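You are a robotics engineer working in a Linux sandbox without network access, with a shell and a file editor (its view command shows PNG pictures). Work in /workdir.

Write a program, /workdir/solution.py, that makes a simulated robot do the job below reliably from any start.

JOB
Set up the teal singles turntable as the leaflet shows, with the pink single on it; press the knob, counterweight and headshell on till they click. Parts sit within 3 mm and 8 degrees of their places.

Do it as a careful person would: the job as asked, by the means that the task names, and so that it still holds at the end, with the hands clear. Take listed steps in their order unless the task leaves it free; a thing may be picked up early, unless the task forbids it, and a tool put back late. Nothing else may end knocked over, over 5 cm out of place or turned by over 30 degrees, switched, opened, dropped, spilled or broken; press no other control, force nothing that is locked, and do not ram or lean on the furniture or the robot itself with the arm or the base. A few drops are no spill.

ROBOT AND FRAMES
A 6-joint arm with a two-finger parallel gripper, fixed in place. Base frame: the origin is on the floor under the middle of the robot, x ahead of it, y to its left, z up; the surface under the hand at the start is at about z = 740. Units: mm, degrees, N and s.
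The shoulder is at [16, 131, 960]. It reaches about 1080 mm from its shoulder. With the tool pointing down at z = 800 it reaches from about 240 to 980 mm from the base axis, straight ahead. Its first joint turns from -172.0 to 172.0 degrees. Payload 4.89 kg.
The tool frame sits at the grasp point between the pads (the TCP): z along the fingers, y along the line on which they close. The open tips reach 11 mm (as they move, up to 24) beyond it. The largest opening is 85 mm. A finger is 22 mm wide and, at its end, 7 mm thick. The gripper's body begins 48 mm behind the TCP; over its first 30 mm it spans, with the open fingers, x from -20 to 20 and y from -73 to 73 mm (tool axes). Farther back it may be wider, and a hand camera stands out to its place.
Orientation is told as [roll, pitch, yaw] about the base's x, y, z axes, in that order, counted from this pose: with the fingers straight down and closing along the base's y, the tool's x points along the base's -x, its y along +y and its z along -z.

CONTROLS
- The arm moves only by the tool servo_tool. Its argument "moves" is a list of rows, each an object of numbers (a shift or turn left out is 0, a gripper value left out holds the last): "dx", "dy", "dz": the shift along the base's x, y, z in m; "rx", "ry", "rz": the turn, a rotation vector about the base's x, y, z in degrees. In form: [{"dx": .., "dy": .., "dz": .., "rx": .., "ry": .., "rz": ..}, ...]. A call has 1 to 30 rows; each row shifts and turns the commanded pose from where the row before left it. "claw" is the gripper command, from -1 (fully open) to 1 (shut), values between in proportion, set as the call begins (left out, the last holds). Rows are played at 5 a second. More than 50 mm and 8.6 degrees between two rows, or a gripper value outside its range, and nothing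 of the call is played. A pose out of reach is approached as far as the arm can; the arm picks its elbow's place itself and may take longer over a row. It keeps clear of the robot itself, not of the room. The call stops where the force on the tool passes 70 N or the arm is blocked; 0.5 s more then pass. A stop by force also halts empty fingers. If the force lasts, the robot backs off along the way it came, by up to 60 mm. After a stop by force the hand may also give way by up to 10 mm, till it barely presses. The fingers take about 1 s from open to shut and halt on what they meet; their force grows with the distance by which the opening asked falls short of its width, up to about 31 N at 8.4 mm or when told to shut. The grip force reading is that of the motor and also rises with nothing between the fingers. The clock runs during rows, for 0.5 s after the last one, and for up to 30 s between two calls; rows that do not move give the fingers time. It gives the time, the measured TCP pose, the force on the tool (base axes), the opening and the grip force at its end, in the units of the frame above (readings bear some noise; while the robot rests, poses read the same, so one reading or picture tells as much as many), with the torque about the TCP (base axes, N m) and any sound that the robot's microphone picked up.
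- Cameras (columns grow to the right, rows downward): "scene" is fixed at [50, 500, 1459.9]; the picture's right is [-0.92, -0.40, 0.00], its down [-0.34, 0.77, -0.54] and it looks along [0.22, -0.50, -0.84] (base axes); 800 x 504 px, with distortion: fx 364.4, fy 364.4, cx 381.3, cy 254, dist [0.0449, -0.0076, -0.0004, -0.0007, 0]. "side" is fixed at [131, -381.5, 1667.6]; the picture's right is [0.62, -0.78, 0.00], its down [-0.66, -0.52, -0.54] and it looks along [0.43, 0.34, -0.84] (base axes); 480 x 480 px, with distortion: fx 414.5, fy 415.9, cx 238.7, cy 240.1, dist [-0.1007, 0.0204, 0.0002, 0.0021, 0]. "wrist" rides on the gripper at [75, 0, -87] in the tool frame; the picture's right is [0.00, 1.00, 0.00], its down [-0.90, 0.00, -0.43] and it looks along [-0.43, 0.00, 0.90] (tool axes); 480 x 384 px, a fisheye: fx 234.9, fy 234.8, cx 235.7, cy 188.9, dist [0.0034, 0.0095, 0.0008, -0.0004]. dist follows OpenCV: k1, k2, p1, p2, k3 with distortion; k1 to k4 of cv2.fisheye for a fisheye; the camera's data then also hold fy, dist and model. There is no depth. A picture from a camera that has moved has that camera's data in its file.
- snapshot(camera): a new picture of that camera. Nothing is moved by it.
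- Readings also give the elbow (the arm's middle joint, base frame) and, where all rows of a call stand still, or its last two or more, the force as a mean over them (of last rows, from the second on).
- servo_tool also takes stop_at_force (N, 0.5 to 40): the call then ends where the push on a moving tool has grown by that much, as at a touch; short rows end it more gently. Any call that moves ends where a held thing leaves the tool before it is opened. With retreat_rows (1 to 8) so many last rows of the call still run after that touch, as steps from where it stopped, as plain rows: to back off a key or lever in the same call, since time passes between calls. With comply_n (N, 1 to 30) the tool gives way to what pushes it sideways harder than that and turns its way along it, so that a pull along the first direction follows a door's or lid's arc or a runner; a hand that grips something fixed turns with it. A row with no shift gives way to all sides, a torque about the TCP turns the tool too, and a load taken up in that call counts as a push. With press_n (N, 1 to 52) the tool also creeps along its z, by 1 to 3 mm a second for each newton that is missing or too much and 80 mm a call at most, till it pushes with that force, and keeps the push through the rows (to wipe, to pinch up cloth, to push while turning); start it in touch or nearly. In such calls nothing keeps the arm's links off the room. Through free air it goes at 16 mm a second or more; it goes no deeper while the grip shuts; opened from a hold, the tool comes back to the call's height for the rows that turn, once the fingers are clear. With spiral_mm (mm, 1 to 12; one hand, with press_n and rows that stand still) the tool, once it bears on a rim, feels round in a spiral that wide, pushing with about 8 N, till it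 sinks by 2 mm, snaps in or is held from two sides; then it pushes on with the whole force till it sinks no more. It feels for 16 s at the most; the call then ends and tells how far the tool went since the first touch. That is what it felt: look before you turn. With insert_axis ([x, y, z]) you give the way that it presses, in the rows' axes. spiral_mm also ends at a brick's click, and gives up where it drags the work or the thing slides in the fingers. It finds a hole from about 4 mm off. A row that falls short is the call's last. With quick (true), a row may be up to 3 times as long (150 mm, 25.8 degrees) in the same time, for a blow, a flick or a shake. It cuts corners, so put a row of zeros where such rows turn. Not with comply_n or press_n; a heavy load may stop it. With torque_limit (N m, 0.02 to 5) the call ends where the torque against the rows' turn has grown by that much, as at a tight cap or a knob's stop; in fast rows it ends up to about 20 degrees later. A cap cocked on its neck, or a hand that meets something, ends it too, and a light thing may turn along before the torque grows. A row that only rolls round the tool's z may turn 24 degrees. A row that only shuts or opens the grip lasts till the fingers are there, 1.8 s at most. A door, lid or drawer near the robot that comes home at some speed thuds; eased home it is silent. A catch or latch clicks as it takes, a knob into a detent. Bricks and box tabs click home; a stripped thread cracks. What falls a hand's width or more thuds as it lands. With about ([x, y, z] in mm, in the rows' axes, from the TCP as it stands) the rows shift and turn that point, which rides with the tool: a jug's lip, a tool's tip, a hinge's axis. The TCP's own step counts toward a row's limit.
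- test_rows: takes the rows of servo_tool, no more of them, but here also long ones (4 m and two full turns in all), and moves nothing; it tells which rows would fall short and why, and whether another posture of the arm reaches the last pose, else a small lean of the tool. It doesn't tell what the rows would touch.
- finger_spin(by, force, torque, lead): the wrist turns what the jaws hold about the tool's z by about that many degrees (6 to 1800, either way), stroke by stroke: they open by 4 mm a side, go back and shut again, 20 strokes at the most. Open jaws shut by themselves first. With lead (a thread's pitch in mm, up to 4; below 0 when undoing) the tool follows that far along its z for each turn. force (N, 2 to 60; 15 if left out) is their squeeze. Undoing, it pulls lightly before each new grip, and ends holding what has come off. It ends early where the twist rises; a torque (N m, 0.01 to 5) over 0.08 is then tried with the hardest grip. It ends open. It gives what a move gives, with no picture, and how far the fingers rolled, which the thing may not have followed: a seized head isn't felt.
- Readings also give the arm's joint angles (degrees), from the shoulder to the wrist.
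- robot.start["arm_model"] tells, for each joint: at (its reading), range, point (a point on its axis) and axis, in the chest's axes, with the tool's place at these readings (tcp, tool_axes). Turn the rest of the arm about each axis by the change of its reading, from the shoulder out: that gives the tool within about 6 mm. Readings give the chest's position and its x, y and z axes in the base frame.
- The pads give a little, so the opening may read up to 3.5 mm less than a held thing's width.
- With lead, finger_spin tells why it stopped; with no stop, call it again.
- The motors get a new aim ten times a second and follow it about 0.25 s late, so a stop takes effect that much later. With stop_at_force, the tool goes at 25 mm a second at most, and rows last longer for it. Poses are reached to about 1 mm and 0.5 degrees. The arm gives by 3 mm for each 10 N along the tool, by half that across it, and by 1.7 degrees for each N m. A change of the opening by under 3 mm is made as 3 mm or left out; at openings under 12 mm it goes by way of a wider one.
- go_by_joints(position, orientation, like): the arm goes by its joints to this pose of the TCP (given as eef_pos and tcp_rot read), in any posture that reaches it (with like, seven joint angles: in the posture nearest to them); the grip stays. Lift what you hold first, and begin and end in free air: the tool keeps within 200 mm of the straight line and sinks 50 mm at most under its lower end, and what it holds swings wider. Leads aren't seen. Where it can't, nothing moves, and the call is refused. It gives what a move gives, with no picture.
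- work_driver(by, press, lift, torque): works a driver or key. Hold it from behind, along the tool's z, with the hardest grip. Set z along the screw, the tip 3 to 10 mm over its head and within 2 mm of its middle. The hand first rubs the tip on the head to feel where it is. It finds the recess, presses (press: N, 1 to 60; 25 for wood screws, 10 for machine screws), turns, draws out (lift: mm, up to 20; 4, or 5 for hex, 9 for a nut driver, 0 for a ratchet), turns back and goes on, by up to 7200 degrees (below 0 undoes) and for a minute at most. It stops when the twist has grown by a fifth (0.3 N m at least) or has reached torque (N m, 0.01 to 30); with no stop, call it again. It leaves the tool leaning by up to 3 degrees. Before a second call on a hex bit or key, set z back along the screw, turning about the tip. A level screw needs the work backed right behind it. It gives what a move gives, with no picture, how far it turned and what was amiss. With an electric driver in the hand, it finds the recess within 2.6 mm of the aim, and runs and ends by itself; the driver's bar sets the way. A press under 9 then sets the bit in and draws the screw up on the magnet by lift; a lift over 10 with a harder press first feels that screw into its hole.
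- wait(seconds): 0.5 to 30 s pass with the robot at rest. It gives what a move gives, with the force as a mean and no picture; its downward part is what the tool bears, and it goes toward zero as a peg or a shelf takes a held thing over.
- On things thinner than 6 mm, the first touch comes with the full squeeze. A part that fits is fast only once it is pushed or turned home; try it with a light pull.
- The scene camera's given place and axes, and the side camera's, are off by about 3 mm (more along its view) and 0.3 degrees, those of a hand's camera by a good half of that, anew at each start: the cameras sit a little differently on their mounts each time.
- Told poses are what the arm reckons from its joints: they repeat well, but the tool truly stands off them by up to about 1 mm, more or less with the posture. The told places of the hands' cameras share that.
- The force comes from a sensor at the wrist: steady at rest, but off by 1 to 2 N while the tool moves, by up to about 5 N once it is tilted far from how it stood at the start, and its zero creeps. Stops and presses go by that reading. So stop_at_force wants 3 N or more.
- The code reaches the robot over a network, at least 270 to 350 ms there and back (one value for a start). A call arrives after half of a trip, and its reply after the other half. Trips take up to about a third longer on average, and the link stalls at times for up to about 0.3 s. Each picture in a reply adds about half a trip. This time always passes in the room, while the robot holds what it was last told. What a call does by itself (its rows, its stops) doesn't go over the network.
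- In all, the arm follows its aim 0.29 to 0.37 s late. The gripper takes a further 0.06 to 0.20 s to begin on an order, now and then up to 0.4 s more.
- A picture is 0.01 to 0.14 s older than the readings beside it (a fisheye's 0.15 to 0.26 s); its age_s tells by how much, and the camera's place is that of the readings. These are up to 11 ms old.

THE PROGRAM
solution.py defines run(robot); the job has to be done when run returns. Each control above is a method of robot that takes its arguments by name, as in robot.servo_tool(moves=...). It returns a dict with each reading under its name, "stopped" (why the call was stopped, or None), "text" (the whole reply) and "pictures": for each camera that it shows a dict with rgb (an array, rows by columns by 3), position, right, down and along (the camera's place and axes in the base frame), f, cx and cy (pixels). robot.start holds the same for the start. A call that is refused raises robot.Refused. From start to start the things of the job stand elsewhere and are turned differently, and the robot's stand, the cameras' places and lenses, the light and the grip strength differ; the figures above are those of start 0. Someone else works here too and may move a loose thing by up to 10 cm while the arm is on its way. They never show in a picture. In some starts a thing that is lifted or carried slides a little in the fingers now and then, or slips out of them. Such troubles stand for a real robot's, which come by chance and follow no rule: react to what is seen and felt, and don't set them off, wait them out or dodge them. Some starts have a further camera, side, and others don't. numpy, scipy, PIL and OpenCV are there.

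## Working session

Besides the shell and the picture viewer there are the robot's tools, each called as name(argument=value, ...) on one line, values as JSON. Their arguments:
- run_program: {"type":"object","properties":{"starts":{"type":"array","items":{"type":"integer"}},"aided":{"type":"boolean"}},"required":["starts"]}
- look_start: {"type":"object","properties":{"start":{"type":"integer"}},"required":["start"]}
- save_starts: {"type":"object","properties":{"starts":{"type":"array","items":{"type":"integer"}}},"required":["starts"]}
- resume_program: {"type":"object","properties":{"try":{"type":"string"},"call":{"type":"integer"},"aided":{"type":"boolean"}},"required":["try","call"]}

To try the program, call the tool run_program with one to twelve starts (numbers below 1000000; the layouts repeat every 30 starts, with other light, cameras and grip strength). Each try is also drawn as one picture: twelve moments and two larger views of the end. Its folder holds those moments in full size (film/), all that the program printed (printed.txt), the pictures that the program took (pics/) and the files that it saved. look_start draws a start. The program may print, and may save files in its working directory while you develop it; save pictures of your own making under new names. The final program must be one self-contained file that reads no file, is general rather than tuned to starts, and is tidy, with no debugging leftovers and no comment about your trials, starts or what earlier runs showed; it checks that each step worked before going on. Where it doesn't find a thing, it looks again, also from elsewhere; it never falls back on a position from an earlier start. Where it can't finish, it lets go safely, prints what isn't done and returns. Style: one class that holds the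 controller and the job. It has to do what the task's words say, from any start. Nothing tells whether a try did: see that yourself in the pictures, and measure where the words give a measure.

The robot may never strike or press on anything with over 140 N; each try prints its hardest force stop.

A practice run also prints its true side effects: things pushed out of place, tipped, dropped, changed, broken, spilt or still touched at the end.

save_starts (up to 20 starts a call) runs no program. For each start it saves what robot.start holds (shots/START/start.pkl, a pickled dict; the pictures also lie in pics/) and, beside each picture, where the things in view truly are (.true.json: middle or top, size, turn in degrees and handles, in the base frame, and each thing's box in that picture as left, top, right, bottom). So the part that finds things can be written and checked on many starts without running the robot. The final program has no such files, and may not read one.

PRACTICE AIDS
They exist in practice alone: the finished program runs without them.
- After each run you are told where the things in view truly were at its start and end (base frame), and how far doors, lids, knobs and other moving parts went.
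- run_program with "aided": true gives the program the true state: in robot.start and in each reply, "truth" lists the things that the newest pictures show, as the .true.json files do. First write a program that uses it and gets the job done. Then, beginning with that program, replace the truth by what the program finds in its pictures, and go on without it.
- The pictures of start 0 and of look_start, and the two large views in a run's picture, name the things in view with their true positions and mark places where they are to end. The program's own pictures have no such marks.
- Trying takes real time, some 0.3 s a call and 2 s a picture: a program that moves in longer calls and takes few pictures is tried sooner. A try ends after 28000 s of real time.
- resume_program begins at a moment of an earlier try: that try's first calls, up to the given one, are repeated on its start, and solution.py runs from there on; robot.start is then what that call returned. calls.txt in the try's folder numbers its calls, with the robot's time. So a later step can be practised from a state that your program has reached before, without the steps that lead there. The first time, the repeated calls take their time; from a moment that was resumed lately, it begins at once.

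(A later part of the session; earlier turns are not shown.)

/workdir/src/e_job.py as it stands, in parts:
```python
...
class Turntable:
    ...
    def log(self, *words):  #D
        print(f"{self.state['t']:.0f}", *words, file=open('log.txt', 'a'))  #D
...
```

```bash
cd /workdir && cat src/e_job.py
```

```text
# ---------------------------------------------------------------- the job

HEIGHTS = [748, 758, 770, 783, 797, 813, 830]
STILL = {'dx': 0.0}
OPEN = 85
HUB_PINS = 7.4  # the hub's spindle is thinner than this, its shaft thicker
ASIDE = [(0, 0, 0), (0, 0, 0), (0, 0, 1.4), (0, 0, -1.4), (1.3, 0, 0.5), (-1.3, 0, 0.5)]


def stiffness_in(R, shifts, turns):
    """The stiffness of a prior whose spreads, in mm and degrees, are given along the axes of R."""
    K = np.zeros((6, 6))
    K[:3, :3], K[3:, 3:] = (R @ np.diag(4 / np.square(spread)) @ R.T for spread in (shifts, turns))
    return K


def convincing(found):
    """Whether several views show a thing and all agree on it."""
    return (found.edges > 0.24 and found.edges + max(found.tones, 0) / 2 > 0.33
            and sum(m.share > 0.25 for m in found.marks) > 1 and all(m.edges > 0.17 for m in found.marks if m.share > 0.5))


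class Turntable:
    """The arm's controller and the assembly. A step that goes wrong raises RuntimeError and is tried anew."""

    def __init__(self, robot):
        self.robot, self.state = robot, robot.start
        self.where, self.fitted = {}, []
        self.mount, self.white = np.eye(4), None
        self.held, self.pinch, self.snapped = None, None, False
        self.failed_grips, self.used_spots = [], []
        self.pictures, self.truth = [], {}  #D

    def log(self, *words):  #D
        print(f"{self.state['t']:.0f}", *words, file=open('log.txt', 'a'))  #D
    #D
    def tell(self, name, found):  #D
        t = self.truth.get(name)  #D
        c = apply(found.T, MODELS[name].middle if name != 'tonearm' else (0, -42, 20.5))  #D
        self.log(f"  {name} p{len(self.pictures)} at {c.round(1)} tilt {angle_between(found.T[:3, 2], Z):.0f} s{found.score:.1f} t{found.tones:.2f} e{found.edges:.2f}",  #D
                 ' '.join(f'{m.share:.1f}/{m.edges:.2f}' for m in found.marks), f"err {(c - t['centre']).round(1)} tt{t['tilt']}" if t else '')  #D
    #D
    def spill(self, legs):  #D
        return legs  #D
    #D
    # ------------------------------------------------------------ moving

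    @property
    def tool(self):
        R = Rotation.from_euler('xyz', self.state['tcp_rot'], degrees=True).as_matrix()
        return pose(R @ DOWN[:3, :3], self.state['eef_pos'])

    @property
    def wrist(self):
        return 1 if self.state['joint angles'][5] > 0 else -1

    def call(self, control, **arguments):
        """Runs one of the robot's controls, keeps its readings, and notices a click or a part that is lost."""
        try:
            self.state = {**self.state, **getattr(self.robot, control)(**arguments)}
        except self.robot.Refused as refusal:
            raise RuntimeError(f'{control} was refused: {refusal}') from refusal
        for words in self.state['text'].splitlines():  #D
            if 'heard' in words or self.state['stopped'] and 'changed by as much' not in words and 'stopped' in words: self.log('   ', words[:150], self.state['finger_gap'])  #D
        for t in self.state.get('truth', []):  #D
            self.truth[next((n for n in ('base', *SEATS)[::-1] if n in t['name'].replace('singles turntable', 'base').replace('tonearm counter', '')), t['name'])] = t  #D
        self.snapped |= 'heard: snap' in self.state['text']
        if self.held and (self.state['finger_gap'] < 1 or 'left the tool' in str(self.state['stopped'])):
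            name = self.forget_hold()
            self.log('lost at', self.where[name][:3, 3].round())  #D
            self.where[name] = settled(MODELS[name], self.where[name], pack(self.placed(name)))
            raise RuntimeError(f'the {name} slipped out of the fingers')

    def placed(self, *left_out):
        """The solids in the room, as (pose, solid) pairs."""
        things = [(T, s) for name, T in self.where.items() if name not in left_out for s in MODELS[name].bulk]
        return things + self.surroundings()

    def surroundings(self):
        return [(self.where['board'], s) for s in (LEAFLET, CLUTTER) if 'board' in self.where] + [(np.eye(4), TABLE)]

    def servo(self, legs, step=47.0, **options):
        """Plays legs of tool poses with a pause after each; returns why the arm stopped, if it did."""
        rows, at = [], self.tool
        for leg in legs:
            for goal in leg:
                length, angle = apart(at, goal)
                count = int(max(length / step, angle / 8.4)) + 1
                row = np.r_[(goal - at)[:3, 3] / 1000, rotation_vector(goal[:3, :3] @ at[:3, :3].T)] / count
                rows += [dict(zip(('dx', 'dy', 'dz', 'rx', 'ry', 'rz'), row.tolist()))] * count
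                at = goal
            rows.append(STILL)
        for done in range(0, len(rows), 30):
            self.call('servo_tool', moves=rows[done:done + 30], **options)
            if self.state['stopped']:
                break
        return self.state['stopped']

    def move(self, *legs, **options):
        stopped = self.servo(legs, **options)
        if stopped:
            raise RuntimeError(f'the arm {stopped}')

    def feel(self, goal, force=6):
        """Creeps towards a pose; returns whether a touch ended that."""
        return bool(self.servo([[goal]], step=1.3, stop_at_force=force))

    def press(self, way, force, **options):
        self.call('servo_tool', moves=[STILL] * 3, press_n=force, insert_axis=way.tolist(), **options)

    def settle(self, goal):
        for _ in range(3):
            if max(apart(self.tool, goal)) > 0.4:
                self.move([goal])

    def rise(self, by):
        self.move([raised(self.tool, self.tool[2, 3] + by, self.wrist)], step=15)

    def travel(self, goal):
        """Goes to a pose through free air; a part in the hand is carried low and slowly."""
        points = hand(round(self.state['finger_gap'])).points
        if self.held:
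            points = np.vstack([points, apply(self.held.T, MODELS[self.held.name].hull)])
        legs = route(pack(self.placed()), self.tool, goal, points, self.wrist, low=bool(self.held))
        if legs is None:
            raise RuntimeError('there is no free way')
        if self.held: legs = self.spill(legs)  #D
        self.move(*legs, step=12 if self.held else 47)
        if max(apart(self.tool, goal)) > 6:
            raise RuntimeError('the arm fell short')

    def bend_wrist(self, goal, wrist):
        """Where the wrist has to bend the other way for a goal, changes the posture high above it."""
        if wrist != self.wrist:
            if self.servo([[raised(self.tool, 1000, self.wrist)]], step=12 if self.held else 47) and self.tool[2, 3] < 940:
                raise RuntimeError('the arm could not rise')
            goal = raised(goal, 1030, wrist)
            rpy = Rotation.from_matrix(goal[:3, :3] @ DOWN[:3, :3]).as_euler('xyz', degrees=True)
            self.call('go_by_joints', position=goal[:3, 3].tolist(), orientation=rpy.tolist(),
                      like=np.insert(arm_joints(goal, wrist), 2, 0).tolist())
            if self.state['stopped'] or wrist != self.wrist:
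                raise RuntimeError('the arm could not change its posture')

    def fingers(self, opening):
        self.call('servo_tool', moves=[STILL], claw=float(np.clip(1 - 2 * opening / OPEN, -1, 1)))

    # ------------------------------------------------------------ looking

    def picture(self):
        self.call('snapshot', camera='wrist')
        self.pictures.append(dict(tool=self.tool, gap=self.state['finger_gap'], where=dict(self.where), mount=self.mount, white=self.white, fitted=list(self.fitted), held=self.held and (self.held.name, self.held.T), hold=self.held and dict(vars(self.held)), truth=dict(self.truth)))  #D
        return self.state['pictures']['wrist']

    def look(self):
        return make_view(self.picture(), self.mount, self.white, self.tool, self.state['finger_gap'])

    def look_from(self, poses):
        views = []
        for T in sorted(poses, key=lambda T: T[1, 3] * np.sign(np.mean(poses, 0)[1, 3] - self.tool[1, 3])):
            self.bend_wrist(T, 1)
            self.travel(T)
            views.append(self.look())
        return views

    def look_around(self, name, target, yaws, near):
        world, others = pack(self.placed()), pack(self.placed(name))
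        poses = [viewpoint(world, others, target, heading(target) + yaw, near) for yaw in yaws]
        return self.look_from([T for T in poses if T is not None])

    def look_over(self, nearer=0):
        """Pictures of the whole board and the table before it."""
        x, y = self.where['board'][:2, 3]
        camera = apply(tool_at((0, 0, 0), 0, 5), HAND_CAMERA[:3, 3])
        return self.look_from([tool_at((max(x - 220 - nearer, 400), y + along, 1060) - camera, 0, 5)
                               for along in (-480, -240, 0, 240, 480)])

    def look_behind(self):
        """Pictures from the sides of the board's far half, where the base and the single hide things."""
        world, nothing = pack(self.placed()), pack([])
        targets = apply(self.where['board'], [(70, along, 0) for along in (-380, -190, 0, 190, 380)])
        poses = [viewpoint(world, nothing, target, heading(target) + yaw, 260) for target in targets for yaw in (-80, 80)]
        return self.look_from([T for T in poses if T is not None])

    def scenes(self, name, views):
        return [scene_for(name, view, self.where) for view in views]

    def note(self, name, T):
        """Takes down a thing's new pose. What is fitted on it goes along, and the counterweight keeps its ends."""
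        if name == 'weight':
            before = self.where[name][:3, 2] if name in self.where else -self.where['board'][:3, 1]
            T = T @ turn(X, 180) if T[:3, 2] @ before < 0 else T
        for part in self.fitted:
            if SEATS[part].host == name:
                self.note(part, T @ inverse(self.where[name]) @ self.where[part])
        self.where[name] = T

    def in_the_open(self, name, T):
        """Whether a pose lies outside the surroundings; what seems to be in the leaflet is a picture on it."""
        return distance(pack(self.surroundings()), apply(T, MODELS[name].middle))[0] > 0

    def candidates(self, name, scenes, centre, half):
        """The finds of a thing in a region of the table, the likeliest first."""
        shape, world = MODELS[name], pack(self.placed(name))
        places = spots(shape, scenes, centre, half, [DECK_Z] if name == 'base' else HEIGHTS, pack(self.surroundings()),
                       4 if shape.radius < 50 else 3)

        def merit(found):
            score = found.score if at_rest(name, found.T, world) else min(found.score, found.score / 3)
            return self.in_the_open(name, found.T), score
        return sorted(seek(name, scenes, places), key=merit, reverse=True)

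    def search(self, name, views, along=530):
        """The likeliest finds of a thing in the views of the whole board, up to so far along it from its middle."""
        self.tell(name, (finds := self.candidates(name, self.scenes(name, views), self.where['board'][:2, 3] - (20, 0), (350, along)))[0]); return finds  #D
        return self.candidates(name, self.scenes(name, views), self.where['board'][:2, 3] - (20, 0), (350, along))

    def find_board(self):
        for x, y in ((610, 0), (560, 150), (560, -150)):
            self.travel(tool_at((x, y, 1150), 0, 15))
            picture = self.picture()
            self.white = table_colour(picture['rgb'])
            view = make_view(picture, self.mount, self.white, self.tool, self.state['finger_gap'])
            found = find_board(view)
            self.tell('board', found)  #D
            if found.edges > 0.22 and found.tones > -0.2:
                self.where['board'] = found.T
                self.white = self.white * felt_cast(view, found.T)
                return
        raise RuntimeError('the board is not in sight')

    def calibrate(self, things, views):
        """Corrects the camera's mount on level things, each given as name, model, height and views."""
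        starts = [shift(0, 0, z - self.where[name][2, 3]) @ self.where[name] for name, _, z, _ in things]
        starts = [about(T[:3, 3], swing(T[:3, 2], Z)) @ T for T in starts]
        self.mount, poses = calibrate([(MODELS[shape], T, self.scenes(name, seen))
                                       for (name, shape, _, seen), T in zip(things, starts)], self.mount)
        self.where.update((thing[0], T) for thing, T in zip(things, poses))
        for view in views:
            view.T = view.told @ self.mount
        self.log('mount', self.mount[:3, 3].round(2), rotation_vector(self.mount[:3, :3]).round(2))  #D

    def fit_level(self, name, views):
        T = self.where[name]
        self.note(name, fit(MODELS[name], T, self.scenes(name, views), WIDE, (T, LEVEL)))

    def look_at_base(self):
        return self.look_around('base', apply(self.where['base'], (30, 10, 5)), (-90, -30, 30, 90), 190)

    def spot(self, names, views):
        """Takes down the likeliest pose of each thing; returns those that the views leave in doubt."""
        doubtful = []
        for name in names:
            found = self.search(name, views)[0]
            self.note(name, found.T)
            if not convincing(found):
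                doubtful.append(name)
        return doubtful

    def survey(self):
        """Finds the board, the base and all parts, and learns how the camera sits on the hand."""
        self.where, self.mount = {}, np.eye(4)
        self.find_board()
        wide = self.look_over()
        doubtful = self.spot(('base', 'single', 'platter'), wide)
        large = [('single', 'single', 795.0), ('platter', 'platter', BOARD_Z)]
        large = [thing for thing in large if thing[0] not in doubtful and abs(self.where[thing[0]][2, 3] - thing[2]) < 7]
        self.calibrate([(*thing, wide) for thing in [('board', 'board', BOARD_Z), ('base', 'base', DECK_Z)] + large], wide)
        doubtful += self.spot(('adapter', 'hub', 'tonearm', 'wheel', 'headshell', 'knob', 'weight'), wide)
        close = self.look_at_base()
        self.fit_level('base', close)
        self.calibrate([('base', 'deck', DECK_Z, close)] + [(*thing, wide + close) for thing in large], wide + close)
        self.fit_level('board', wide)
        self.confirm_base(close)
        self.log('doubtful', doubtful)  #D
        for name in SEATS:
            if name in doubtful:
                with suppress(RuntimeError):
                    self.locate(name)

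    def survey_again(self):
        """Brings the poses of the base and of the loose parts up to date."""
        wide = self.look_over()
        for name in ['base'] + [part for part in SEATS if part not in self.fitted]:
            scenes, shape, T = self.scenes(name, wide), MODELS[name], self.where[name]
            if judged(shape, fit(shape, T, scenes, prior=(T, stiffness_in(np.eye(3), (1, 1, 1), (1, 1, 1)))), scenes).edges < 0.22:
                found = self.search(name, wide)[0]
                self.note(name, found.T if found.edges > 0.17 and found.score > 0.8 else T)
< truncated lines 290-464 >
...        raise RuntimeError(f'no grip suits the {name}')
        self.log(f'plan {name} {plan.cost:.1f} w{plan.width} tilt', round(angle_between((plan.start @ plan.grip)[:3, 2], -Z)))  #D
        engaged = self.sits(name, within=(SEATS[name].length, 15))
        tool = plan.start @ plan.grip
        self.travel(tool @ shift(0, 0, -45))
        try:
            self.fingers(plan.opening)
            tool = self.confirm(name) @ tool
            self.move([tool @ shift(0, 0, -24)])
            self.move([tool], step=3, stop_at_force=8)
            self.settle(tool)
            if name == 'single' and self.feel(tool @ shift(0, 0, 6), 3):
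                self.move([self.tool @ shift(0, 0, -1)])
            deeper = (inverse(tool) @ self.tool)[2, 3] if name == 'single' else 0
            self.take_hold(name, shift(0, 0, -deeper) @ inverse(plan.grip), plan.width, plan.release, plan.give)
        except RuntimeError:
            self.failed_grips.append(tool)
            self.withdraw(plan.opening)
            raise
        if engaged:
            self.move([shift(self.way_out(name)) @ self.tool], step=3, stop_at_force=12)
        world, points = pack(self.placed()), apply(self.tool @ self.held.T, MODELS[name].hull)
        self.rise(next((by for by in (18, 25, 32) if distance(world, points + by * Z).min() > 12), 40))

    def put_down(self):
        """Lays the held part down at a free spot; where its grip suits no way of lying, as it is."""
        name, shape, T = self.held.name, MODELS[self.held.name], self.tool @ self.held.T
        goal = self.plan_rest(name, T, lambda goals: plan_place(self.held, self.placed(), goals, 25 * Z))
        spare = 70 if goal is None else 0
        if goal is None:
            goal = shift(self.free_spot(name, T) - apply(T, shape.middle) + spare * Z) @ T
        self.used_spots.append(apply(goal, shape.middle))
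        self.log('put down', name, goal[:3, 3].round(), goal[:3, 2].round(2))  #D
        tool = goal @ inverse(self.held.T)
        self.travel(shift(25 * Z) @ tool)
        self.feel(shift(-(spare + 2) * Z) @ tool, 4)
        self.let_go()

    def present(self):
        """Brings the held part before its seat and checks both by eye; returns the pose that the part is to take."""
        name = self.held.name
        for _ in range(3):
            goal = plan_place(self.held, self.placed(), self.goals(name), self.way_out(name))
            if goal is None:
                return None
            self.travel(shift(self.way_out(name)) @ goal @ inverse(self.held.T))
            view = self.look()
            slid = self.check_hold(view)
            self.where[name] = self.tool @ self.held.T
            try:
                self.confirm_base([view])
                if SEATS[name].host != 'base':
                    self.note(SEATS[name].host, self.refit(SEATS[name].host, [view]).T)
            finally:
                del self.where[name]
            if not slid:
                break
        return nearest_alike(name, self.goals(name)[0], goal)

    def insert(self, goal):
        """Pushes the held part onto its seat; returns whether it can be let go there, and else backs it off."""
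        name, place, out = self.held.name, SEATS[self.held.name], self.way_out(self.held.name)
        home, way = goal @ inverse(self.held.T), -unit(out)
        if place.host != 'base':
            home = shift(self.where[place.host][:3, :3] @ ASIDE[self.held.misses]) @ home

        def entered():
            self.log(f"  short {(home - self.tool)[:3, 3] @ way:.1f} off {(self.tool - home)[:3, 3].round(1)}", self.state['wrist_force'])  #D
            short = (home - self.tool)[:3, 3]
            return place.length - short @ way if np.linalg.norm(np.cross(short, way)) < 4.5 else 0

        self.settle(shift(-(place.length + 4) * way) @ home)
        self.snapped = False
        self.feel(shift(1.5 * way) @ home)
        if place.host == 'base':
            if entered() < 3 and not self.snapped:
                self.press(way, 8, spiral_mm=4)
                self.log('  spiral')  #D
            for force in (8, 12, 16, 20) if place.clicks else ():
                if not self.snapped and 3 < entered() < place.length + 3:
                    self.press(way, force)
        elif entered() > 1 and not self.snapped:
            self.feel(shift(min(3, 7 + entered() - place.length) * way) @ home, 7)
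        if self.snapped or place.host == 'base' and entered() > 3:
            return True
        if name == 'weight' and entered() > place.length - 8:
            self.held.T = self.held.T @ turn(X, 180)
            self.log('  flip the weight')  #D
        else:
            self.held.misses += 1
            self.log('  missed')  #D
        self.move([shift(out) @ home], step=3, stop_at_force=8)
        return False

    def deliver(self):
        """Fits the held part; where that doesn't work with this grip, lays it down to be taken anew."""
        name = self.held.name
        for _ in range(2 if SEATS[name].host == 'base' else len(ASIDE)):
            goal = self.present()
            if goal is None:
                break
            if self.insert(goal):
                if SEATS[name].clicks and self.snapped:
                    self.fitted.append(name)
                self.let_go()
                self.where[name] = nearest_alike(name, self.seat_pose(name), goal)
                return
        self.put_down()

    def press_knob(self):
        """Presses the knob down on its shaft with the shut finger tips."""
        top = apply(self.seat_pose('knob'), (0, 0, 16 + tip_reach(0)))
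        world = pack(self.placed('knob'))
        tool = min((tool_at(top, yaw) for yaw in range(-150, 180, 30)), key=lambda T: stand_cost(world, T, 0, 0, [25 * Z]))
        self.travel(shift(25 * Z) @ tool)
        self.fingers(0)
        self.snapped = False
        self.feel(tool)
        for force in (12, 18, 24, 30):
            if not self.snapped:
                self.press(-Z, force)
        if self.snapped:
            self.fitted.append('knob')
        self.rise(35)
        self.fingers(OPEN)

    def pinch_single(self, stance):
        """Takes the single off its stand by the edge."""
        middle = apply(self.where['single'], MODELS['single'].middle)
        tool, lifted = (level_tool(middle + up * Z, stance.yaw, pitch, stance.roll) for up, pitch in ((0, stance.pitch), (30, 0)))
        before = drawn_back(tool)
        self.fingers(PINCH_OPENING)
        self.bend_wrist(before, stance.wrist)
        self.travel(raised(before, before[2, 3] + 50, stance.wrist))
        self.confirm('single')
        try:
            self.move([before], step=15)
            self.settle(before)
            self.move([tool], step=3, stop_at_force=6)
            self.settle(tool)
            self.take_hold('single', inverse(lifted) @ shift(middle + 30 * Z - MODELS['single'].middle), 2, PINCH_OPENING)
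        except RuntimeError:
            self.fingers(PINCH_OPENING)
            self.move([before], step=10)
            raise
        self.move([lifted], step=4)
        self.look()  #D

    def lay_single(self):
        """Lowers the pinched single and lets it slide down; on the turntable the adapter's cone guides its hole."""
        stance = self.pinch.place
        tool = level_tool(self.pinch.centre, stance.yaw, stance.pitch, stance.roll)
        above = shift((20 + 2.7 * stance.pitch) * Z) @ tool
        self.bend_wrist(above, stance.wrist)
        self.travel(above)
        self.look()  #D
        self.settle(above)
        self.servo([[tool]], step=2, stop_at_force=8)
        self.log(f"  gap {self.state['finger_gap']} force {self.state['wrist_force']} off {(self.tool - tool)[:3, 3].round(1)}")  #D
        self.forget_hold()
        self.where['single'], self.pinch = self.pinch.goal, None
        self.fingers(PINCH_OPENING)
        self.move([drawn_back(self.tool)], step=10)
        self.rise(70)
        self.fingers(OPEN)

    def nudge_single(self):
        """Pushes the single's low edge towards the spindle till its hole drops over the adapter."""
        T, seat = self.where['single'], self.seat_pose('single')
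        off = (T - seat)[:3, 3] * (1, 1, 0)
        out = unit(off + 40 * T[:3, 2] * (1, 1, 0))
        reach = np.linalg.norm(off) + 10
        world = pack(self.placed('single'))
        tools = [tool_at(seat[:3, 3] + (87 + half) * out + (tip_reach(0) - 8) * Z, heading(out) + yaw)
                 for yaw, half in ((0, 11), (90, 7.5), (180, 11), (270, 7.5))]
        costs = [stand_cost(world, tool, 0, 0, [reach * out, reach * out + 45 * Z]) for tool in tools]
        if min(costs) == np.inf:
            raise RuntimeError('there is no room beside the single')
        tool = tools[np.argmin(costs)]
        self.log('nudge', reach - 10, out.round(2))  #D
        self.fingers(0)
        self.travel(shift(reach * out + 45 * Z) @ tool)
        self.move([shift(reach * out) @ tool], step=3, stop_at_force=5)
        self.feel(tool, 4)
        self.move([shift(6 * out) @ self.tool])
        self.rise(60)
        self.fingers(OPEN)
        self.where['single'] = seat

    def carry_single(self, goal, above):
        """Takes the single by its edge and lets it go so far above a goal; returns False if it can't be taken so."""
        T = self.where['single']
        self.pinch = plan_pinch(T, self.placed('single'), goal, above) if angle_between(T[:3, 2], Z) < 4 else None
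        if self.pinch is None:
            return False
        self.log('plan single', [(s.yaw, s.pitch, s.wrist, s.roll) for s in (self.pinch.pick, self.pinch.place)])  #D
        self.pinch_single(self.pinch.pick)
        self.lay_single()
        return True

    def make_room(self, name):
        """Lifts a part out of a corner where no grip suits it, or else lays the nearest loose part aside."""
        middle = apply(self.where[name], MODELS[name].middle)
        self.used_spots.append(middle)
        plan = plan_grab(name, self.where[name], self.placed(name), self.failed_grips)
        gaps = {other: distance(MODELS[other].body, apply(inverse(self.where[other]), middle))[0]
                for other in SEATS if other not in self.fitted + [name]}
        self.log('make room', plan and plan.width, gaps)  #D
        if plan is None and min(gaps.values(), default=np.inf) < 70:
            name = min(gaps, key=gaps.get)
            self.locate(name)
            if name == 'single' and self.carry_single(shift(self.free_spot(name, self.where[name])), 30):
                return
            plan = self.choose_grip(name)
        self.pick(name, plan)
        self.put_down()

    def handle_single(self):
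        """The single is nudged where it hangs on the adapter, pinched on its stand, and else taken by hole and edge."""
        seat = self.seat_pose('single')
        if np.linalg.norm(self.where['single'][:3, 3] - apply(seat, OVER_CONE * Z)) < 30:
            return self.nudge_single()
        if self.carry_single(seat, OVER_CONE):
            return
        self.log('annulus')  #D
        self.pick('single', self.choose_grip('single'))
        goal = self.present()
        if goal is None:
            return self.put_down()
        self.settle(shift(8 * Z) @ goal @ inverse(self.held.T))
        self.feel(goal @ inverse(self.held.T), 4)
        self.let_go()
        self.where['single'] = self.seat_pose('single')

    # ------------------------------------------------------------ the steps

    def inspect(self, name):
        """Looks at a part that has clicked home, and at what the push may have shifted."""
        shown = name if SEATS[name].host == 'base' else SEATS[name].host
        views = self.look_around(shown, apply(self.where[shown], MODELS[shown].middle), (-65, 0, 65), 175)
        self.confirm_base(views)
        self.note(shown, self.refit(shown, views, (1, 1, 1), (1, 1, 1)).T)
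        self.refit(name, views, (1, 1, 1), (1, 1, 1))  #D
        if not self.sits(shown):
            raise RuntimeError(f'the {shown} is out of its place')

    def install(self, name):
        """Works on a part until it is seen in its place and, if it is one that clicks, was heard to."""
        for _ in range(7):
            if name in self.fitted:
                return self.inspect(name)
            self.locate(name)
            self.log(f'== {name}', (inverse(self.seat_pose(name)) @ self.where[name])[:3, 3].round(1), self.sits(name))  #D
            if self.sits(name) and not SEATS[name].clicks:
                return self.fitted.append(name)
            if self.sits(name) and name == 'knob':
                self.press_knob()
            elif name == 'single':
                self.handle_single()
            elif plan := self.choose_grip(name):
                self.pick(name, plan)
                self.deliver()
            else:
                self.make_room(name)
        raise RuntimeError(f'the {name} does not go into its place')

    def free_hand(self):
        """Lays down what the hand holds, and lifts it clear and open."""
        self.call('wait', seconds=1.5)
        self.rise(50 if self.tool[2, 3] < 950 else 0)
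        if self.held and self.held.name == 'single' and self.pinch:
            self.lay_single()
        elif self.held:
            self.put_down()
        self.fingers(OPEN)

    def persist(self, step, *arguments):
        """Tries a step until it works; after a setback the hand is freed and everything is looked at anew."""
        for attempt in range(9):
            try:
                if attempt:
                    self.free_hand()
                    if step != self.survey:
                        self.survey_again()
                return step(*arguments)
            except RuntimeError as error:
                trouble = str(error)
                self.log('!!', trouble[:150])  #D
        raise RuntimeError(trouble)

    def give_up(self, trouble):
        """Tells what isn't done, lays down what the hand holds and leaves it open."""
        missing = [name for name in SEATS if name not in self.fitted]
        print(f'Not done: {", ".join(missing) or "the last check"} ({trouble}).')
        for _ in range(3):
            with suppress(RuntimeError):
                return self.free_hand()
        with suppress(RuntimeError):
            self.feel(shift((TABLE_Z - self.tool[2, 3]) * Z) @ self.tool, 4)
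            self.withdraw(OPEN)

    def run(self):
        try:
            self.persist(self.survey)
            for name in SEATS:
                self.failed_grips, self.used_spots = [], []
                self.persist(self.install, name)
            self.persist(self.inspect, 'weight')
            self.persist(self.free_hand)
        except RuntimeError as trouble:
            self.give_up(trouble)
        finally:  #D
            import pickle  #D
            pickle.dump(self.pictures, open('log.pkl', 'wb'))  #D


def run(robot):
    Turntable(robot).run()
```

```bash
cd /workdir && awk '$1>=890 && $1<960' runs/033_start236/log.txt | cut -c1-220 | head -60; awk '$1>=480 && $1<=611' runs/033_start236/log.txt | cut -c1-220 | head -60; ls runs/033_start236; cat rv.py
```

```text
893   hold headshell p87 by [0.3 0.2 0.1] [ 0.   0.2 -0. ] s0.42 t0.50 e0.29 sh1.00 
893   loose headshell p87 by [-1.8  0.2  3. ] [ 0.  -1.5  0. ] s0.41 t0.48 e0.29 sh1.00 
893   confirm base p87 by [-0.1  0.1 -0. ] [ 0. -0.  0.] e0.61 n413
893   refit tonearm p87 by [ 0.1 -0.1  0. ] [0.  0.  0.1] t0.61 e0.30 sh0.32
902     heard: snap 16.1
902   short 0.6 off [0.2 0.6 0.3] [0.7, 0.4, 0.4]
922   confirm base p90 by [0.2 0.3 0.1] [-0.   0.1  0.1] e0.50 n2419
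922   refit tonearm p90 by [0.4 0.3 0.1] [0.  0.1 0.2] t0.30 e0.43 sh0.98
922   refit headshell p90 by [-0.   0.8  0.1] [ 0.1  0.2 -0.1] t0.22 e0.49 sh0.96
936   weight p93 at [ 631.5 -254.8  762.9] tilt 90 s1.8 t0.54 e0.37 1.0/0.40 1.0/0.36 1.0/0.41 
936 == weight [ 44.2  71.4 149.4] False
936 plan weight 0.7 w25.6 tilt 0
948   refit weight p94 by [ 0.2  0.6 -0. ] [ 0. -0.  0.] t0.29 e0.35 sh1.00
954   gap 25.9 for 25.6 force [0.6, -0.7, 0.7]
482   short -0.1 off [-0.3 -0.2 -0.1] [0.7, 0.5, 2.5]
482   short -0.1 off [-0.3 -0.2 -0.1] [0.7, 0.5, 2.5]
499   confirm base p54 by [ 0.3 -0.1 -0. ] [-0.  0.  0.] e0.62 n1300
499   adapter p54 at [806.9 -22.  816.1] tilt 1 s3.8 t0.80 e0.60 1.0/0.66 1.0/0.58 1.0/0.68 
499 == adapter [ 0.3  0.2 -0.3] True
511   tonearm p57 at [ 709.5 -335.1  762.2] tilt 13 s3.1 t0.70 e0.45 1.0/0.52 0.9/0.51 0.9/0.42 
511 == tonearm [-31.  306.4 -49.8] False
511 plan tonearm 3.3 w7.4 tilt 15
529   refit tonearm p58 by [-0.   0.1 -0. ] [ 0.  -0.   0.2] t0.55 e0.42 sh0.86
536   gap 7.7 for 7.4 force [0.2, 0.8, 0.7]
547   hold tonearm p59 by [-0.1 -0.  -0.1] [0.  0.2 0.1] s0.67 t0.34 e0.39 sh0.75 
547   loose tonearm p59 by [-0.2 -0.   0. ] [0.  0.1 0. ] s0.68 t0.34 e0.39 sh0.75 
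547   confirm base p59 by [-0.   0.5 -0. ] [ 0. -0.  0.] e0.61 n575
559   short 0.1 off [-0.4 -0.   0.1] [0.6, 1.3, 3.8]
559   short 0.1 off [-0.4 -0.   0.1] [0.6, 1.3, 3.8]
579   confirm base p62 by [ 0.  -0.3  0.1] [ 0. -0. -0.] e0.58 n1523
579   tonearm p62 at [671.9 -32.6 821.9] tilt 1 s2.6 t0.34 e0.44 1.0/0.47 1.0/0.45 1.0/0.47 
579 == tonearm [ 0.8 -0.2  0.1] True
590   headshell p65 at [ 629.4 -354.   758.6] tilt 1 s2.1 t0.66 e0.45 1.0/0.50 1.0/0.46 1.0/0.48 
590 == headshell [ 45.7 379.7 -72.8] False
590 plan headshell 0.5 w15.8 tilt 1
600   refit headshell p66 by [-0.1  0.3 -0. ] [0.  0.  0.1] t0.75 e0.39 sh1.00
611   gap 16.1 for 15.8 force [0.7, 0.3, 0.2]
calls.txt
film
film.png
log.pkl
log.txt
pics
printed.txt
solution.py
"""rv.py run name:pic ... -> overlays of the pose believed after that picture"""
from dev import *
def load(d):
    d=glob.glob('/workdir/runs/'+d)[0]; L=pickle.load(open(d+'/log.pkl','rb')); F=sorted(glob.glob(d+'/pics/*wrist.png'),key=lambda f:int(os.path.basename(f).split('_')[0]))[1:]
    for l,f in zip(L,F): l['file']=f
    return [None]+L
def view(l): return mkview(l['file'],l['white'],l['mount'],l['gap'],l['tool'])
if __name__=='__main__':
    ims=[]; S=int(os.environ.get('S',330))
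    for a in sys.argv[1:]:
        if ':' not in a and '_' in a: L=load(a); continue
        if ':' not in a: ims.append(cv2.resize(cv2.imread(L[int(a)]['file'])[::-1,::-1],(S*5//4,S))); continue
        n,p,*q=a.split(':'); p=int(p); v=view(L[p]); nxt=L[min(int(q[0]) if q else p+1,len(L)-1)]
        held=nxt['held'] if nxt['held'] and nxt['held'][0]==n else L[p]['held'] if L[p]['held'] and L[p]['held'][0]==n else None
        T=L[p]['tool']@held[1] if held else nxt['where'][n]
        ims.append(overlay(MODELS[n],T,scene_for(n,v,L[p]['where'],bool(held)),S=S,draw=not os.environ.get('RAW')))
    sheet(ims,int(os.environ.get('C',4)),'v/s.png')
```

```bash
cd /workdir && sed -n 288,466p src/e_job.py
```

```text
                found = self.search(name, wide)[0]
                self.note(name, found.T if found.edges > 0.17 and found.score > 0.8 else T)
        close = self.look_at_base()
        self.fit_level('base', close)
        self.confirm_base(close)

    def recognise(self, name, views):
        """The best pose of a part in close views, with a leaning towards the pose that is expected."""
        if self.sits(name):
            self.confirm_base(views)
        scenes, shape, T = self.scenes(name, views), MODELS[name], self.where[name]
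        expected = told_apart(name, judged(shape, fit(shape, T, scenes, WIDE[2:]), scenes), scenes)
        if convincing(expected) and self.sits(name, expected.T):
            return expected
        best = self.candidates(name, scenes, apply(T, shape.heart)[:2], (120, 120))[0]
        return expected if expected.score > best.score - 0.03 else told_apart(name, best, scenes)

    def guesses(self, name):
        """Where a part may be: its last known pose, then what new looks over the whole table suggest."""
        yield self.where[name]
        for look, along in ((self.look_over, 530), (self.look_behind, 530), (lambda: self.look_over(80), 650)):
            finds = self.search(name, look(), along)
            yield from (found.T for found in finds[:3] if found is finds[0] or found.score > 0.2)

    def locate(self, name):
        """Finds a part's exact pose; where it isn't seen, looks again from other sides and over the whole table."""
        shape, last_seen = MODELS[name], self.where[name]
        for guess in self.guesses(name):
            self.note(name, guess)
            for aside in (0, 25, -25):
                target = apply(self.where[name], shape.middle)
                views = self.look_around(name, target, np.array([-65, 0, 65]) + aside, 135 + shape.size / 4)
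                if len(views) < 2:
                    continue
                found = self.recognise(name, views)
                self.tell(name, found)  #D
                if found.edges < 0.17 or not self.in_the_open(name, found.T):
                    break
                self.note(name, found.T)
                if convincing(found) and np.linalg.norm(apply(found.T, shape.middle) - target) < 35:
                    return
            self.note(name, last_seen)
        raise RuntimeError(f'the {name} was not found')

    def refit(self, name, views, shifts=(1.5, 1.5, 0.2), turns=(0.1, 0.1, 1)):
        """A thing's pose refined within about these spreads, with its support."""
        scenes, T = self.scenes(name, views), self.where[name]
        found = judged(MODELS[name], fit(MODELS[name], T, scenes, NARROW, (T, stiffness_in(np.eye(3), shifts, turns))), scenes)
        self.log(f'  refit {name} p{len(self.pictures)} by {(found.T - T)[:3, 3].round(1)} {rotation_vector(found.T[:3, :3] @ T[:3, :3].T).round(1)} t{found.tones:.2f} e{found.edges:.2f} sh{found.marks[0].share:.2f}')  #D
        return found

    def confirm(self, name):
        """Checks that a part is still where it was seen; returns the small shift by which it lies off."""
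        found, middle = self.refit(name, [self.look()]), MODELS[name].middle
        if found.marks[0].share > 0.3 and found.edges + min(found.tones, 0.2) / 4 < 0.17:
            raise RuntimeError(f'the {name} has moved')
        return shift(apply(found.T, middle) - apply(self.where[name], middle))

    def confirm_base(self, views):
        """Checks that the turntable is still where it was, and refines its pose."""
        T = self.where['base']
        parts = [reframed(inverse(T) @ self.where[name], s) for name in self.fitted for s in MODELS[name].solids]
        shape = model(reframed(np.eye(4), MODELS['base'].solids[0], drawn=False), *FITTINGS, *parts)
        loose = {name: P for name, P in self.where.items() if name not in self.fitted}
        scenes = [scene_for('base', view, loose) for view in views]
        refined = fit(shape, T, scenes, NARROW, (T, stiffness_in(np.eye(3), (1, 1, 0.2), (0.1, 0.1, 0.3))))
        marks = np.concatenate([np.zeros(0)] + [edge_marks(shape, refined, scene) for scene in scenes])
        self.log(f'  confirm base p{len(self.pictures)} by {(refined - T)[:3, 3].round(1)} {rotation_vector(refined[:3, :3] @ T[:3, :3].T).round(1)} e{marks.sum()/max(len(marks),1):.2f} n{len(marks)}')  #D
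        if len(marks) > 15 and marks.mean() < 0.25:
            raise RuntimeError('the base has moved')
        self.note('base', refined)

    def check_hold(self, view):
        """Sees how the held part sits between the fingers; returns whether it has slid."""
        name, tool = self.held.name, self.tool
        shape, scenes = MODELS[name], [scene_for(name, view, self.where, held=True)]

        def fitted(T, shifts, turns, reaches=NARROW):
            return judged(shape, fit(shape, T, scenes, reaches, (T, stiffness_in(tool[:3, :3], shifts, turns))), scenes)

        firm = fitted(tool @ self.held.T, (1.5, 0.4, 0.7), (0.6, 2, 0.6))
        pads = (0, 0, tip_reach(self.held.width) - 8)
        slides = [shift(x, 0, z) @ about(pads, turn(Y, lean)) for x, z, lean in product((-5, 0, 5), (-4, 0, 4, 8), (-12, 0, 12))]
        loose = max((fitted(tool @ slide @ self.held.T, (5, 0.4, 5), (0.6, 10, 0.6), (6, 4, 3, 2, 2, 1.5)) for slide in slides),
                    key=lambda found: found.score)
        for tag, found in (('hold', firm), ('loose', loose)):  #D
            H = inverse(tool) @ found.T  #D
            self.log(f'  {tag} {name} p{len(self.pictures)} by {(apply(H, shape.middle) - apply(self.held.T, shape.middle)).round(1)} {rotation_vector(H[:3, :3] @ self.held.T[:3, :3].T).round(1)} s{found.score:.2f} t{found.tones:.2f} e{found.edges:.2f} sh{found.marks[0].share:.2f}',  #D
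                     f"err {((apply(found.T, shape.middle if name != 'tonearm' else (0, -42, 20.5)) - self.truth[name]['centre']) @ tool[:3, :3]).round(1)} tt{self.truth[name]['tilt']}" if name in self.truth else '')  #D
        before, after = (to_pixels(view, apply(found.T, shape.hull))[0] for found in (firm, loose))
        slid = (loose.edges > firm.edges + 0.08 and loose.score > firm.score + 0.15
                and np.linalg.norm(after - before, axis=1).mean() > 1.5)
        if slid: self.log('  slid')  #D
        self.held.T = inverse(tool) @ (loose if slid or self.held.misses == 1 else firm).T
        return slid

    # ------------------------------------------------------------ handling

    def seat_pose(self, name):
        return self.where[SEATS[name].host] @ SEATS[name].T

    def goals(self, name):
        """The poses in which a held part may be let go. The single, held by its hole, is let go above the adapter."""
        return shift(0, 0, 18 if name == 'single' else 0) @ self.seat_pose(name) @ alike(name)

    def way_out(self, name):
        """The step that takes a part from its seat to free air."""
        return -self.where[SEATS[name].host][:3, :3] @ SEATS[name].way * (SEATS[name].length + 18)

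    def sits(self, name, T=None, within=(2.3, 5)):
        """Whether a part, where it is or else at T, is on its seat."""
        T = self.where[name] if T is None else T
        return all(np.less(differ(MODELS[name], T, nearest_alike(name, self.seat_pose(name), T)), within))

    def free_spot(self, name, T):
        return roomy_spot(name, T, self.where['board'], self.placed(name), self.used_spots)

    def plan_rest(self, name, T, plan):
        """Lets plan(goals) lay a part at a roomy spot, in the best attitude it can and headed to suit the next grip."""
        placed, spot = self.placed(name), self.free_spot(name, T)
        better = [(self.goals(name), self.way_out(name))]
        on_end = ON_END if name == 'headshell' and T[2, 2] < -0.5 else []
        for attitude in RESTS[name][:1] + on_end + RESTS[name][1:] + [pose(T[:3, :3])]:
            headings = rests(name, attitude, spot)
            anyhow = plan(np.vstack(headings))
            if anyhow is not None:
                handy = [poses for poses in headings if any(plan_grip(name, poses[0], placed, *aim) for aim in better)]
                best = plan(np.vstack(handy)) if handy else None
                return anyhow if best is None else best
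            better.append((np.vstack(headings), 25 * Z))
        return None

    def withdraw(self, opening):
        """Opens the fingers and draws them back."""
        self.fingers(opening)
        self.move([self.tool @ shift(0, 0, -30)], step=15)
        self.rise(25)
        self.fingers(OPEN)

    def take_hold(self, name, T, width, release, give=4.5):
        """Shuts the fingers on a part that lies at T in the tool's frame, and checks by their gap that they have it."""
        self.fingers(width - 5 if width == SINGLE_WIDTH else 0)
        self.log(f"  gap {self.state['finger_gap']} for {width} force {self.state['wrist_force']}")  #D
        if not max(width - give, 1) < self.state['finger_gap'] < width + 3:
            raise RuntimeError(f'the {name} is not between the fingers')
        if name == 'hub' and width < 10 and (self.state['finger_gap'] > HUB_PINS) != (width > HUB_PINS):
            T = T @ twins(name)[0]
            self.log('  flip the hub')  #D
        del self.where[name]
        self.held = SimpleNamespace(name=name, T=T, width=width, release=release, misses=0)

    def forget_hold(self):
        held, self.held = self.held, None
        self.where[held.name] = self.tool @ held.T
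        return held.name

    def let_go(self):
        opening = self.held.release
        self.forget_hold()
        self.withdraw(opening)

    def choose_grip(self, name):
        """A grip that suits a part's seat, or else one that can lay it down another way; None if there is neither.

        A grip that has failed before is the last resort.
        """
        T, placed = self.where[name], self.placed(name)

        def plan(failed):
            return (plan_grip(name, T, placed, self.goals(name), self.way_out(name), failed)
                    or self.plan_rest(name, T, lambda goals: plan_grip(name, T, placed, goals, 25 * Z, failed)))
        return plan(self.failed_grips) or (plan([]) if self.failed_grips else None)

    def pick(self, name, plan):
        """Takes a part as planned and lifts it clear."""
        if plan is None:
            raise RuntimeError(f'no grip suits the {name}')
        self.log(f'plan {name} {plan.cost:.1f} w{plan.width} tilt', round(angle_between((plan.start @ plan.grip)[:3, 2], -Z)))  #D
        engaged = self.sits(name, within=(SEATS[name].length, 15))
```

```bash
cd /workdir && S=420 C=3 python rv.py 033_start236 67 68 77 87 headshell:67 headshell:87 && grep -n "headshell" src/b_models.py src/d_plan.py | head -30
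```

```text
src/b_models.py:39:    'headshell': model(block((-7.9, 7.9), (-35.7, -8), (1, 3.9), 'black'),
src/d_plan.py:17:    'headshell': seat('tonearm', shift(0, -115.6, TUBE_Z), Y, 8, clicks=True),
src/d_plan.py:24:         'tonearm': [turn(X, 13), turn(Y, 90), turn(Y, -90)], 'headshell': [np.eye(4), turn(Y, 90), turn(Y, -90)]}
src/d_plan.py:25:# A headshell on its back is stood on end, from where it tips upright or onto its side.
src/d_plan.py:76:    'headshell': [site(15.8, [shift(0, -21, -2) @ turn(Z, yaw) @ DOWN for yaw in (90, -90)],
```

View /workdir/v/s.png

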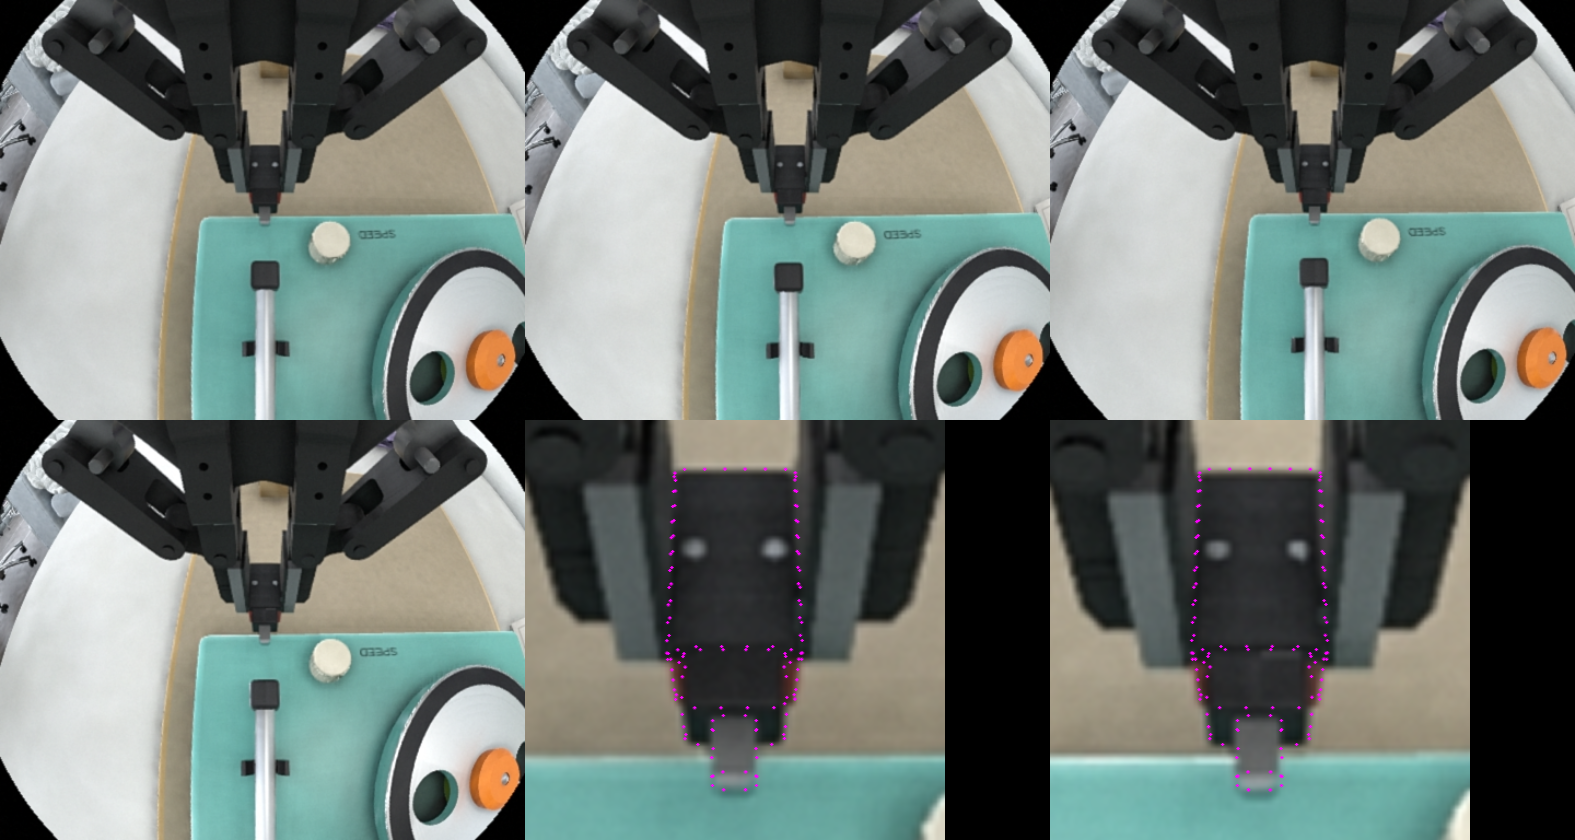

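```bash
cd /workdir && cat > t29.py <<'E'
import glob,re,os
for d in sorted(glob.glob('runs/0[12-9]*_start*')):
    if not os.path.exists(d+'/log.txt'): continue
    L=open(d+'/log.txt').read().splitlines()
    on=False; seq=[]; last=None
    for l in L:
        if '== ' in l: on='== headshell' in l
        if not on: continue
        if ' short ' in l: last=l.split('short ')[1].split()[0]
        if 'snap' in l: seq.append('SNAP')
        if 'missed' in l: seq.append('m'+str(last))
        if 'slid' in l: seq.append('slid')
        if 'put down' in l: seq.append('PD')
        if '!!' in l: seq.append('!!')
    if seq!=['SNAP']: print(d,seq)
    else: print(d[5:],end=' ok; ')
E
python t29.py; grep -n -A3 "t=63[0-9]\|^.* 63[0-9]\." runs/033_start236/calls.txt | head -30; sed -n 30,50p src/b_models.py
```

```text
runs/011_start0 []
runs/011_start1 []
runs/011_start12 []
runs/012_start0 []
runs/012_start1 []
runs/012_start12 []
013_start1 ok; runs/014_start1 []
016_start15 ok; 017_start62 ok; 017_start68 ok; 017_start70 ok; 017_start76 ok; 017_start78 ok; 017_start84 ok; runs/017_start87 ['PD', 'SNAP']
017_start89 ok; runs/018_start93 ['!!', 'SNAP']
runs/019_start103 []
runs/019_start104 ['!!', 'SNAP']
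runs/019_start107 ['!!', 'SNAP']
runs/019_start110 []
runs/019_start111 ['!!', '!!', '!!', '!!', '!!', '!!']
runs/019_start113 ['!!', '!!', '!!', '!!', '!!', '!!']
runs/019_start116 ['!!', '!!', '!!', '!!', '!!', '!!']
runs/019_start118 []
runs/019_start94 []
runs/019_start97 ['!!', '!!', '!!', '!!', '!!', '!!']
runs/020_start103 ['!!', '!!', '!!', '!!', '!!', '!!', '!!', '!!', '!!']
runs/020_start110 ['!!', 'PD', 'SNAP']
runs/020_start111 ['!!', 'PD', 'PD', 'SNAP']
runs/020_start113 ['!!', 'PD', 'PD', 'SNAP']
runs/020_start116 []
runs/020_start118 []
runs/020_start120 ['!!', 'PD', 'PD', 'SNAP']
runs/020_start125 ['!!', 'SNAP']
runs/020_start129 ['!!', 'PD', 'SNAP']
runs/020_start135 ['!!', '!!', '!!', '!!', '!!', '!!', '!!', '!!', '!!']
runs/020_start94 ['!!', 'PD', 'PD', 'PD', 'PD', 'PD', 'PD', 'PD', '!!', 'PD', 'PD', 'PD', 'PD', 'PD', 'PD', 'PD', '!!', 'PD', 'PD', 'PD', 'PD', 'PD', 'PD', 'PD', '!!', 'PD', 'PD', 'PD', 'PD', 'PD', 'PD', 'PD', '!!', 'PD', 'PD', 'PD', 'PD', 'PD', 'PD', 'PD', '!!', 'PD', 'PD', 'PD', 'PD', 'PD', 'PD', 'PD', '!!', 'PD', 'PD', 'PD', 'PD', 'PD', 'PD', 'PD', '!!', 'PD', 'PD', 'PD', 'PD', '!!']
runs/020_start97 ['!!', 'PD', 'PD', 'SNAP']
runs/021_start200 ['m9.4', 'SNAP']
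021_start201 ok; 021_start202 ok; 021_start203 ok; 021_start204 ok; 021_start205 ok; 021_start206 ok; 021_start207 ok; 021_start208 ok; 021_start209 ok; 021_start210 ok; 021_start211 ok; runs/022_start113 []
runs/023_start113 []
runs/024_start113 []
runs/025_start0 []
027_start219 ok; 027_start220 ok; 027_start223 ok; runs/030_start224 ['m8.5', 'SNAP']
030_start225 ok; 030_start226 ok; 030_start227 ok; 030_start228 ok; 030_start229 ok; 030_start230 ok; 030_start231 ok; 030_start232 ok; 030_start233 ok; 030_start234 ok; 030_start235 ok; runs/031_start0 []
runs/031_start12 []
runs/031_start15 []
runs/031_start18 []
runs/031_start2 []
runs/031_start203 []
runs/031_start210 []
runs/031_start231 []
runs/031_start24 []
runs/031_start6 []
runs/031_start8 []
runs/031_start9 []
runs/032_start231 []
runs/033_start236 ['m6.4', 'm8.9', 'm8.7', 'm8.7', 'm8.7', 'm9.0', 'PD', 'm7.0', 'm9.0', 'm9.2', 'm9.0', 'm9.6', 'm9.5', 'PD', 'SNAP']
033_start237 ok; 033_start238 ok; 033_start239 ok; 033_start240 ok; 033_start241 ok; 033_start242 ok; 033_start243 ok; 033_start244 ok; 033_start245 ok; 033_start246 ok; 033_start247 ok; 257:257 632.4 s servo_tool
258:258 633.8 s servo_tool
259:259 635.3 s servo_tool
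260:260 637.9 s servo_tool
261:261 639.5 s servo_tool
262-262 642.1 s servo_tool
263-263 644.2 s servo_tool
264-264 644.6 s snapshot
    'platter': model(rod(75, 0, 16, tone='black'), rod(75.05, 0.5, 15, tone='steel', drawn=False),
                     rod(61.1, 15, 16.05, tone='steel'), rod(3.5, 15, 16.1, tone='black'),
                     rod(15.7, 15, 16.1, (43, 0)), rod(15.7, 15, 16.1, (-43, 0)), telling=['black', 'steel']),
    'adapter': model(rod(18.7, 0, 8, tone='orange'), rod(18.7, 8, 13.1, tone='orange', top=14),
                     rod(3.4, -0.05, 13.15), symmetric=True),
    'knob': model(rod(10.8, 0.1, 15.9, tone='cream'), rod(3.5, 0.05, 1, tone='shade'), symmetric=True),
    'tonearm': model(rod(10.5, 0, 39.7, tone='black'), rod(6, 10, 20, tone='black', **ON_TUBE),
                     rod(3.8, 20, 40.4, tone='steel', **ON_TUBE), rod(3.7, -104, -10, tone='steel', **ON_TUBE),
                     block((-5.2, 5.2), (-115.6, -104), (TUBE_Z - 5.2, TUBE_Z + 5.1), 'black')),
    'headshell': model(block((-7.9, 7.9), (-35.7, -8), (1, 3.9), 'black'),
                       block((-7.7, 7.7), (-33.3, -9.2), (-11.7, 1), 'red'),
                       block((-5.9, 5.9), (-8, 0), (-4.8, 4.6), 'black'),
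                       block((-2.5, 2.5), (0, 7), (-2.3, 2.7), 'steel'),
                       heart=(0, -18, -3), radius=11, telling=['black', 'red']),
    'weight': model(rod(12.8, -9, 9, tone='steel'), rod(5.7, -9.05, 9.05), symmetric=True),
    'single': model(rod(87.5, 0, 2, tone='pink'), rod(44.8, -0.05, 2.05, tone='cream'), rod(19, -0.1, 2.1),
                    symmetric=True, telling=['pink', 'cream']),
}
LEAFLET = block((0, 400), (-420, 420), (-20, 320), frame=shift(186, 0, -10) @ turn(Y, 29.5))
CLUTTER = block((-10, 400), (560, 1000), (-10, 140))
TABLE = block((150, 1500), (-1200, 1500), (TABLE_Z - 100, TABLE_Z))
```

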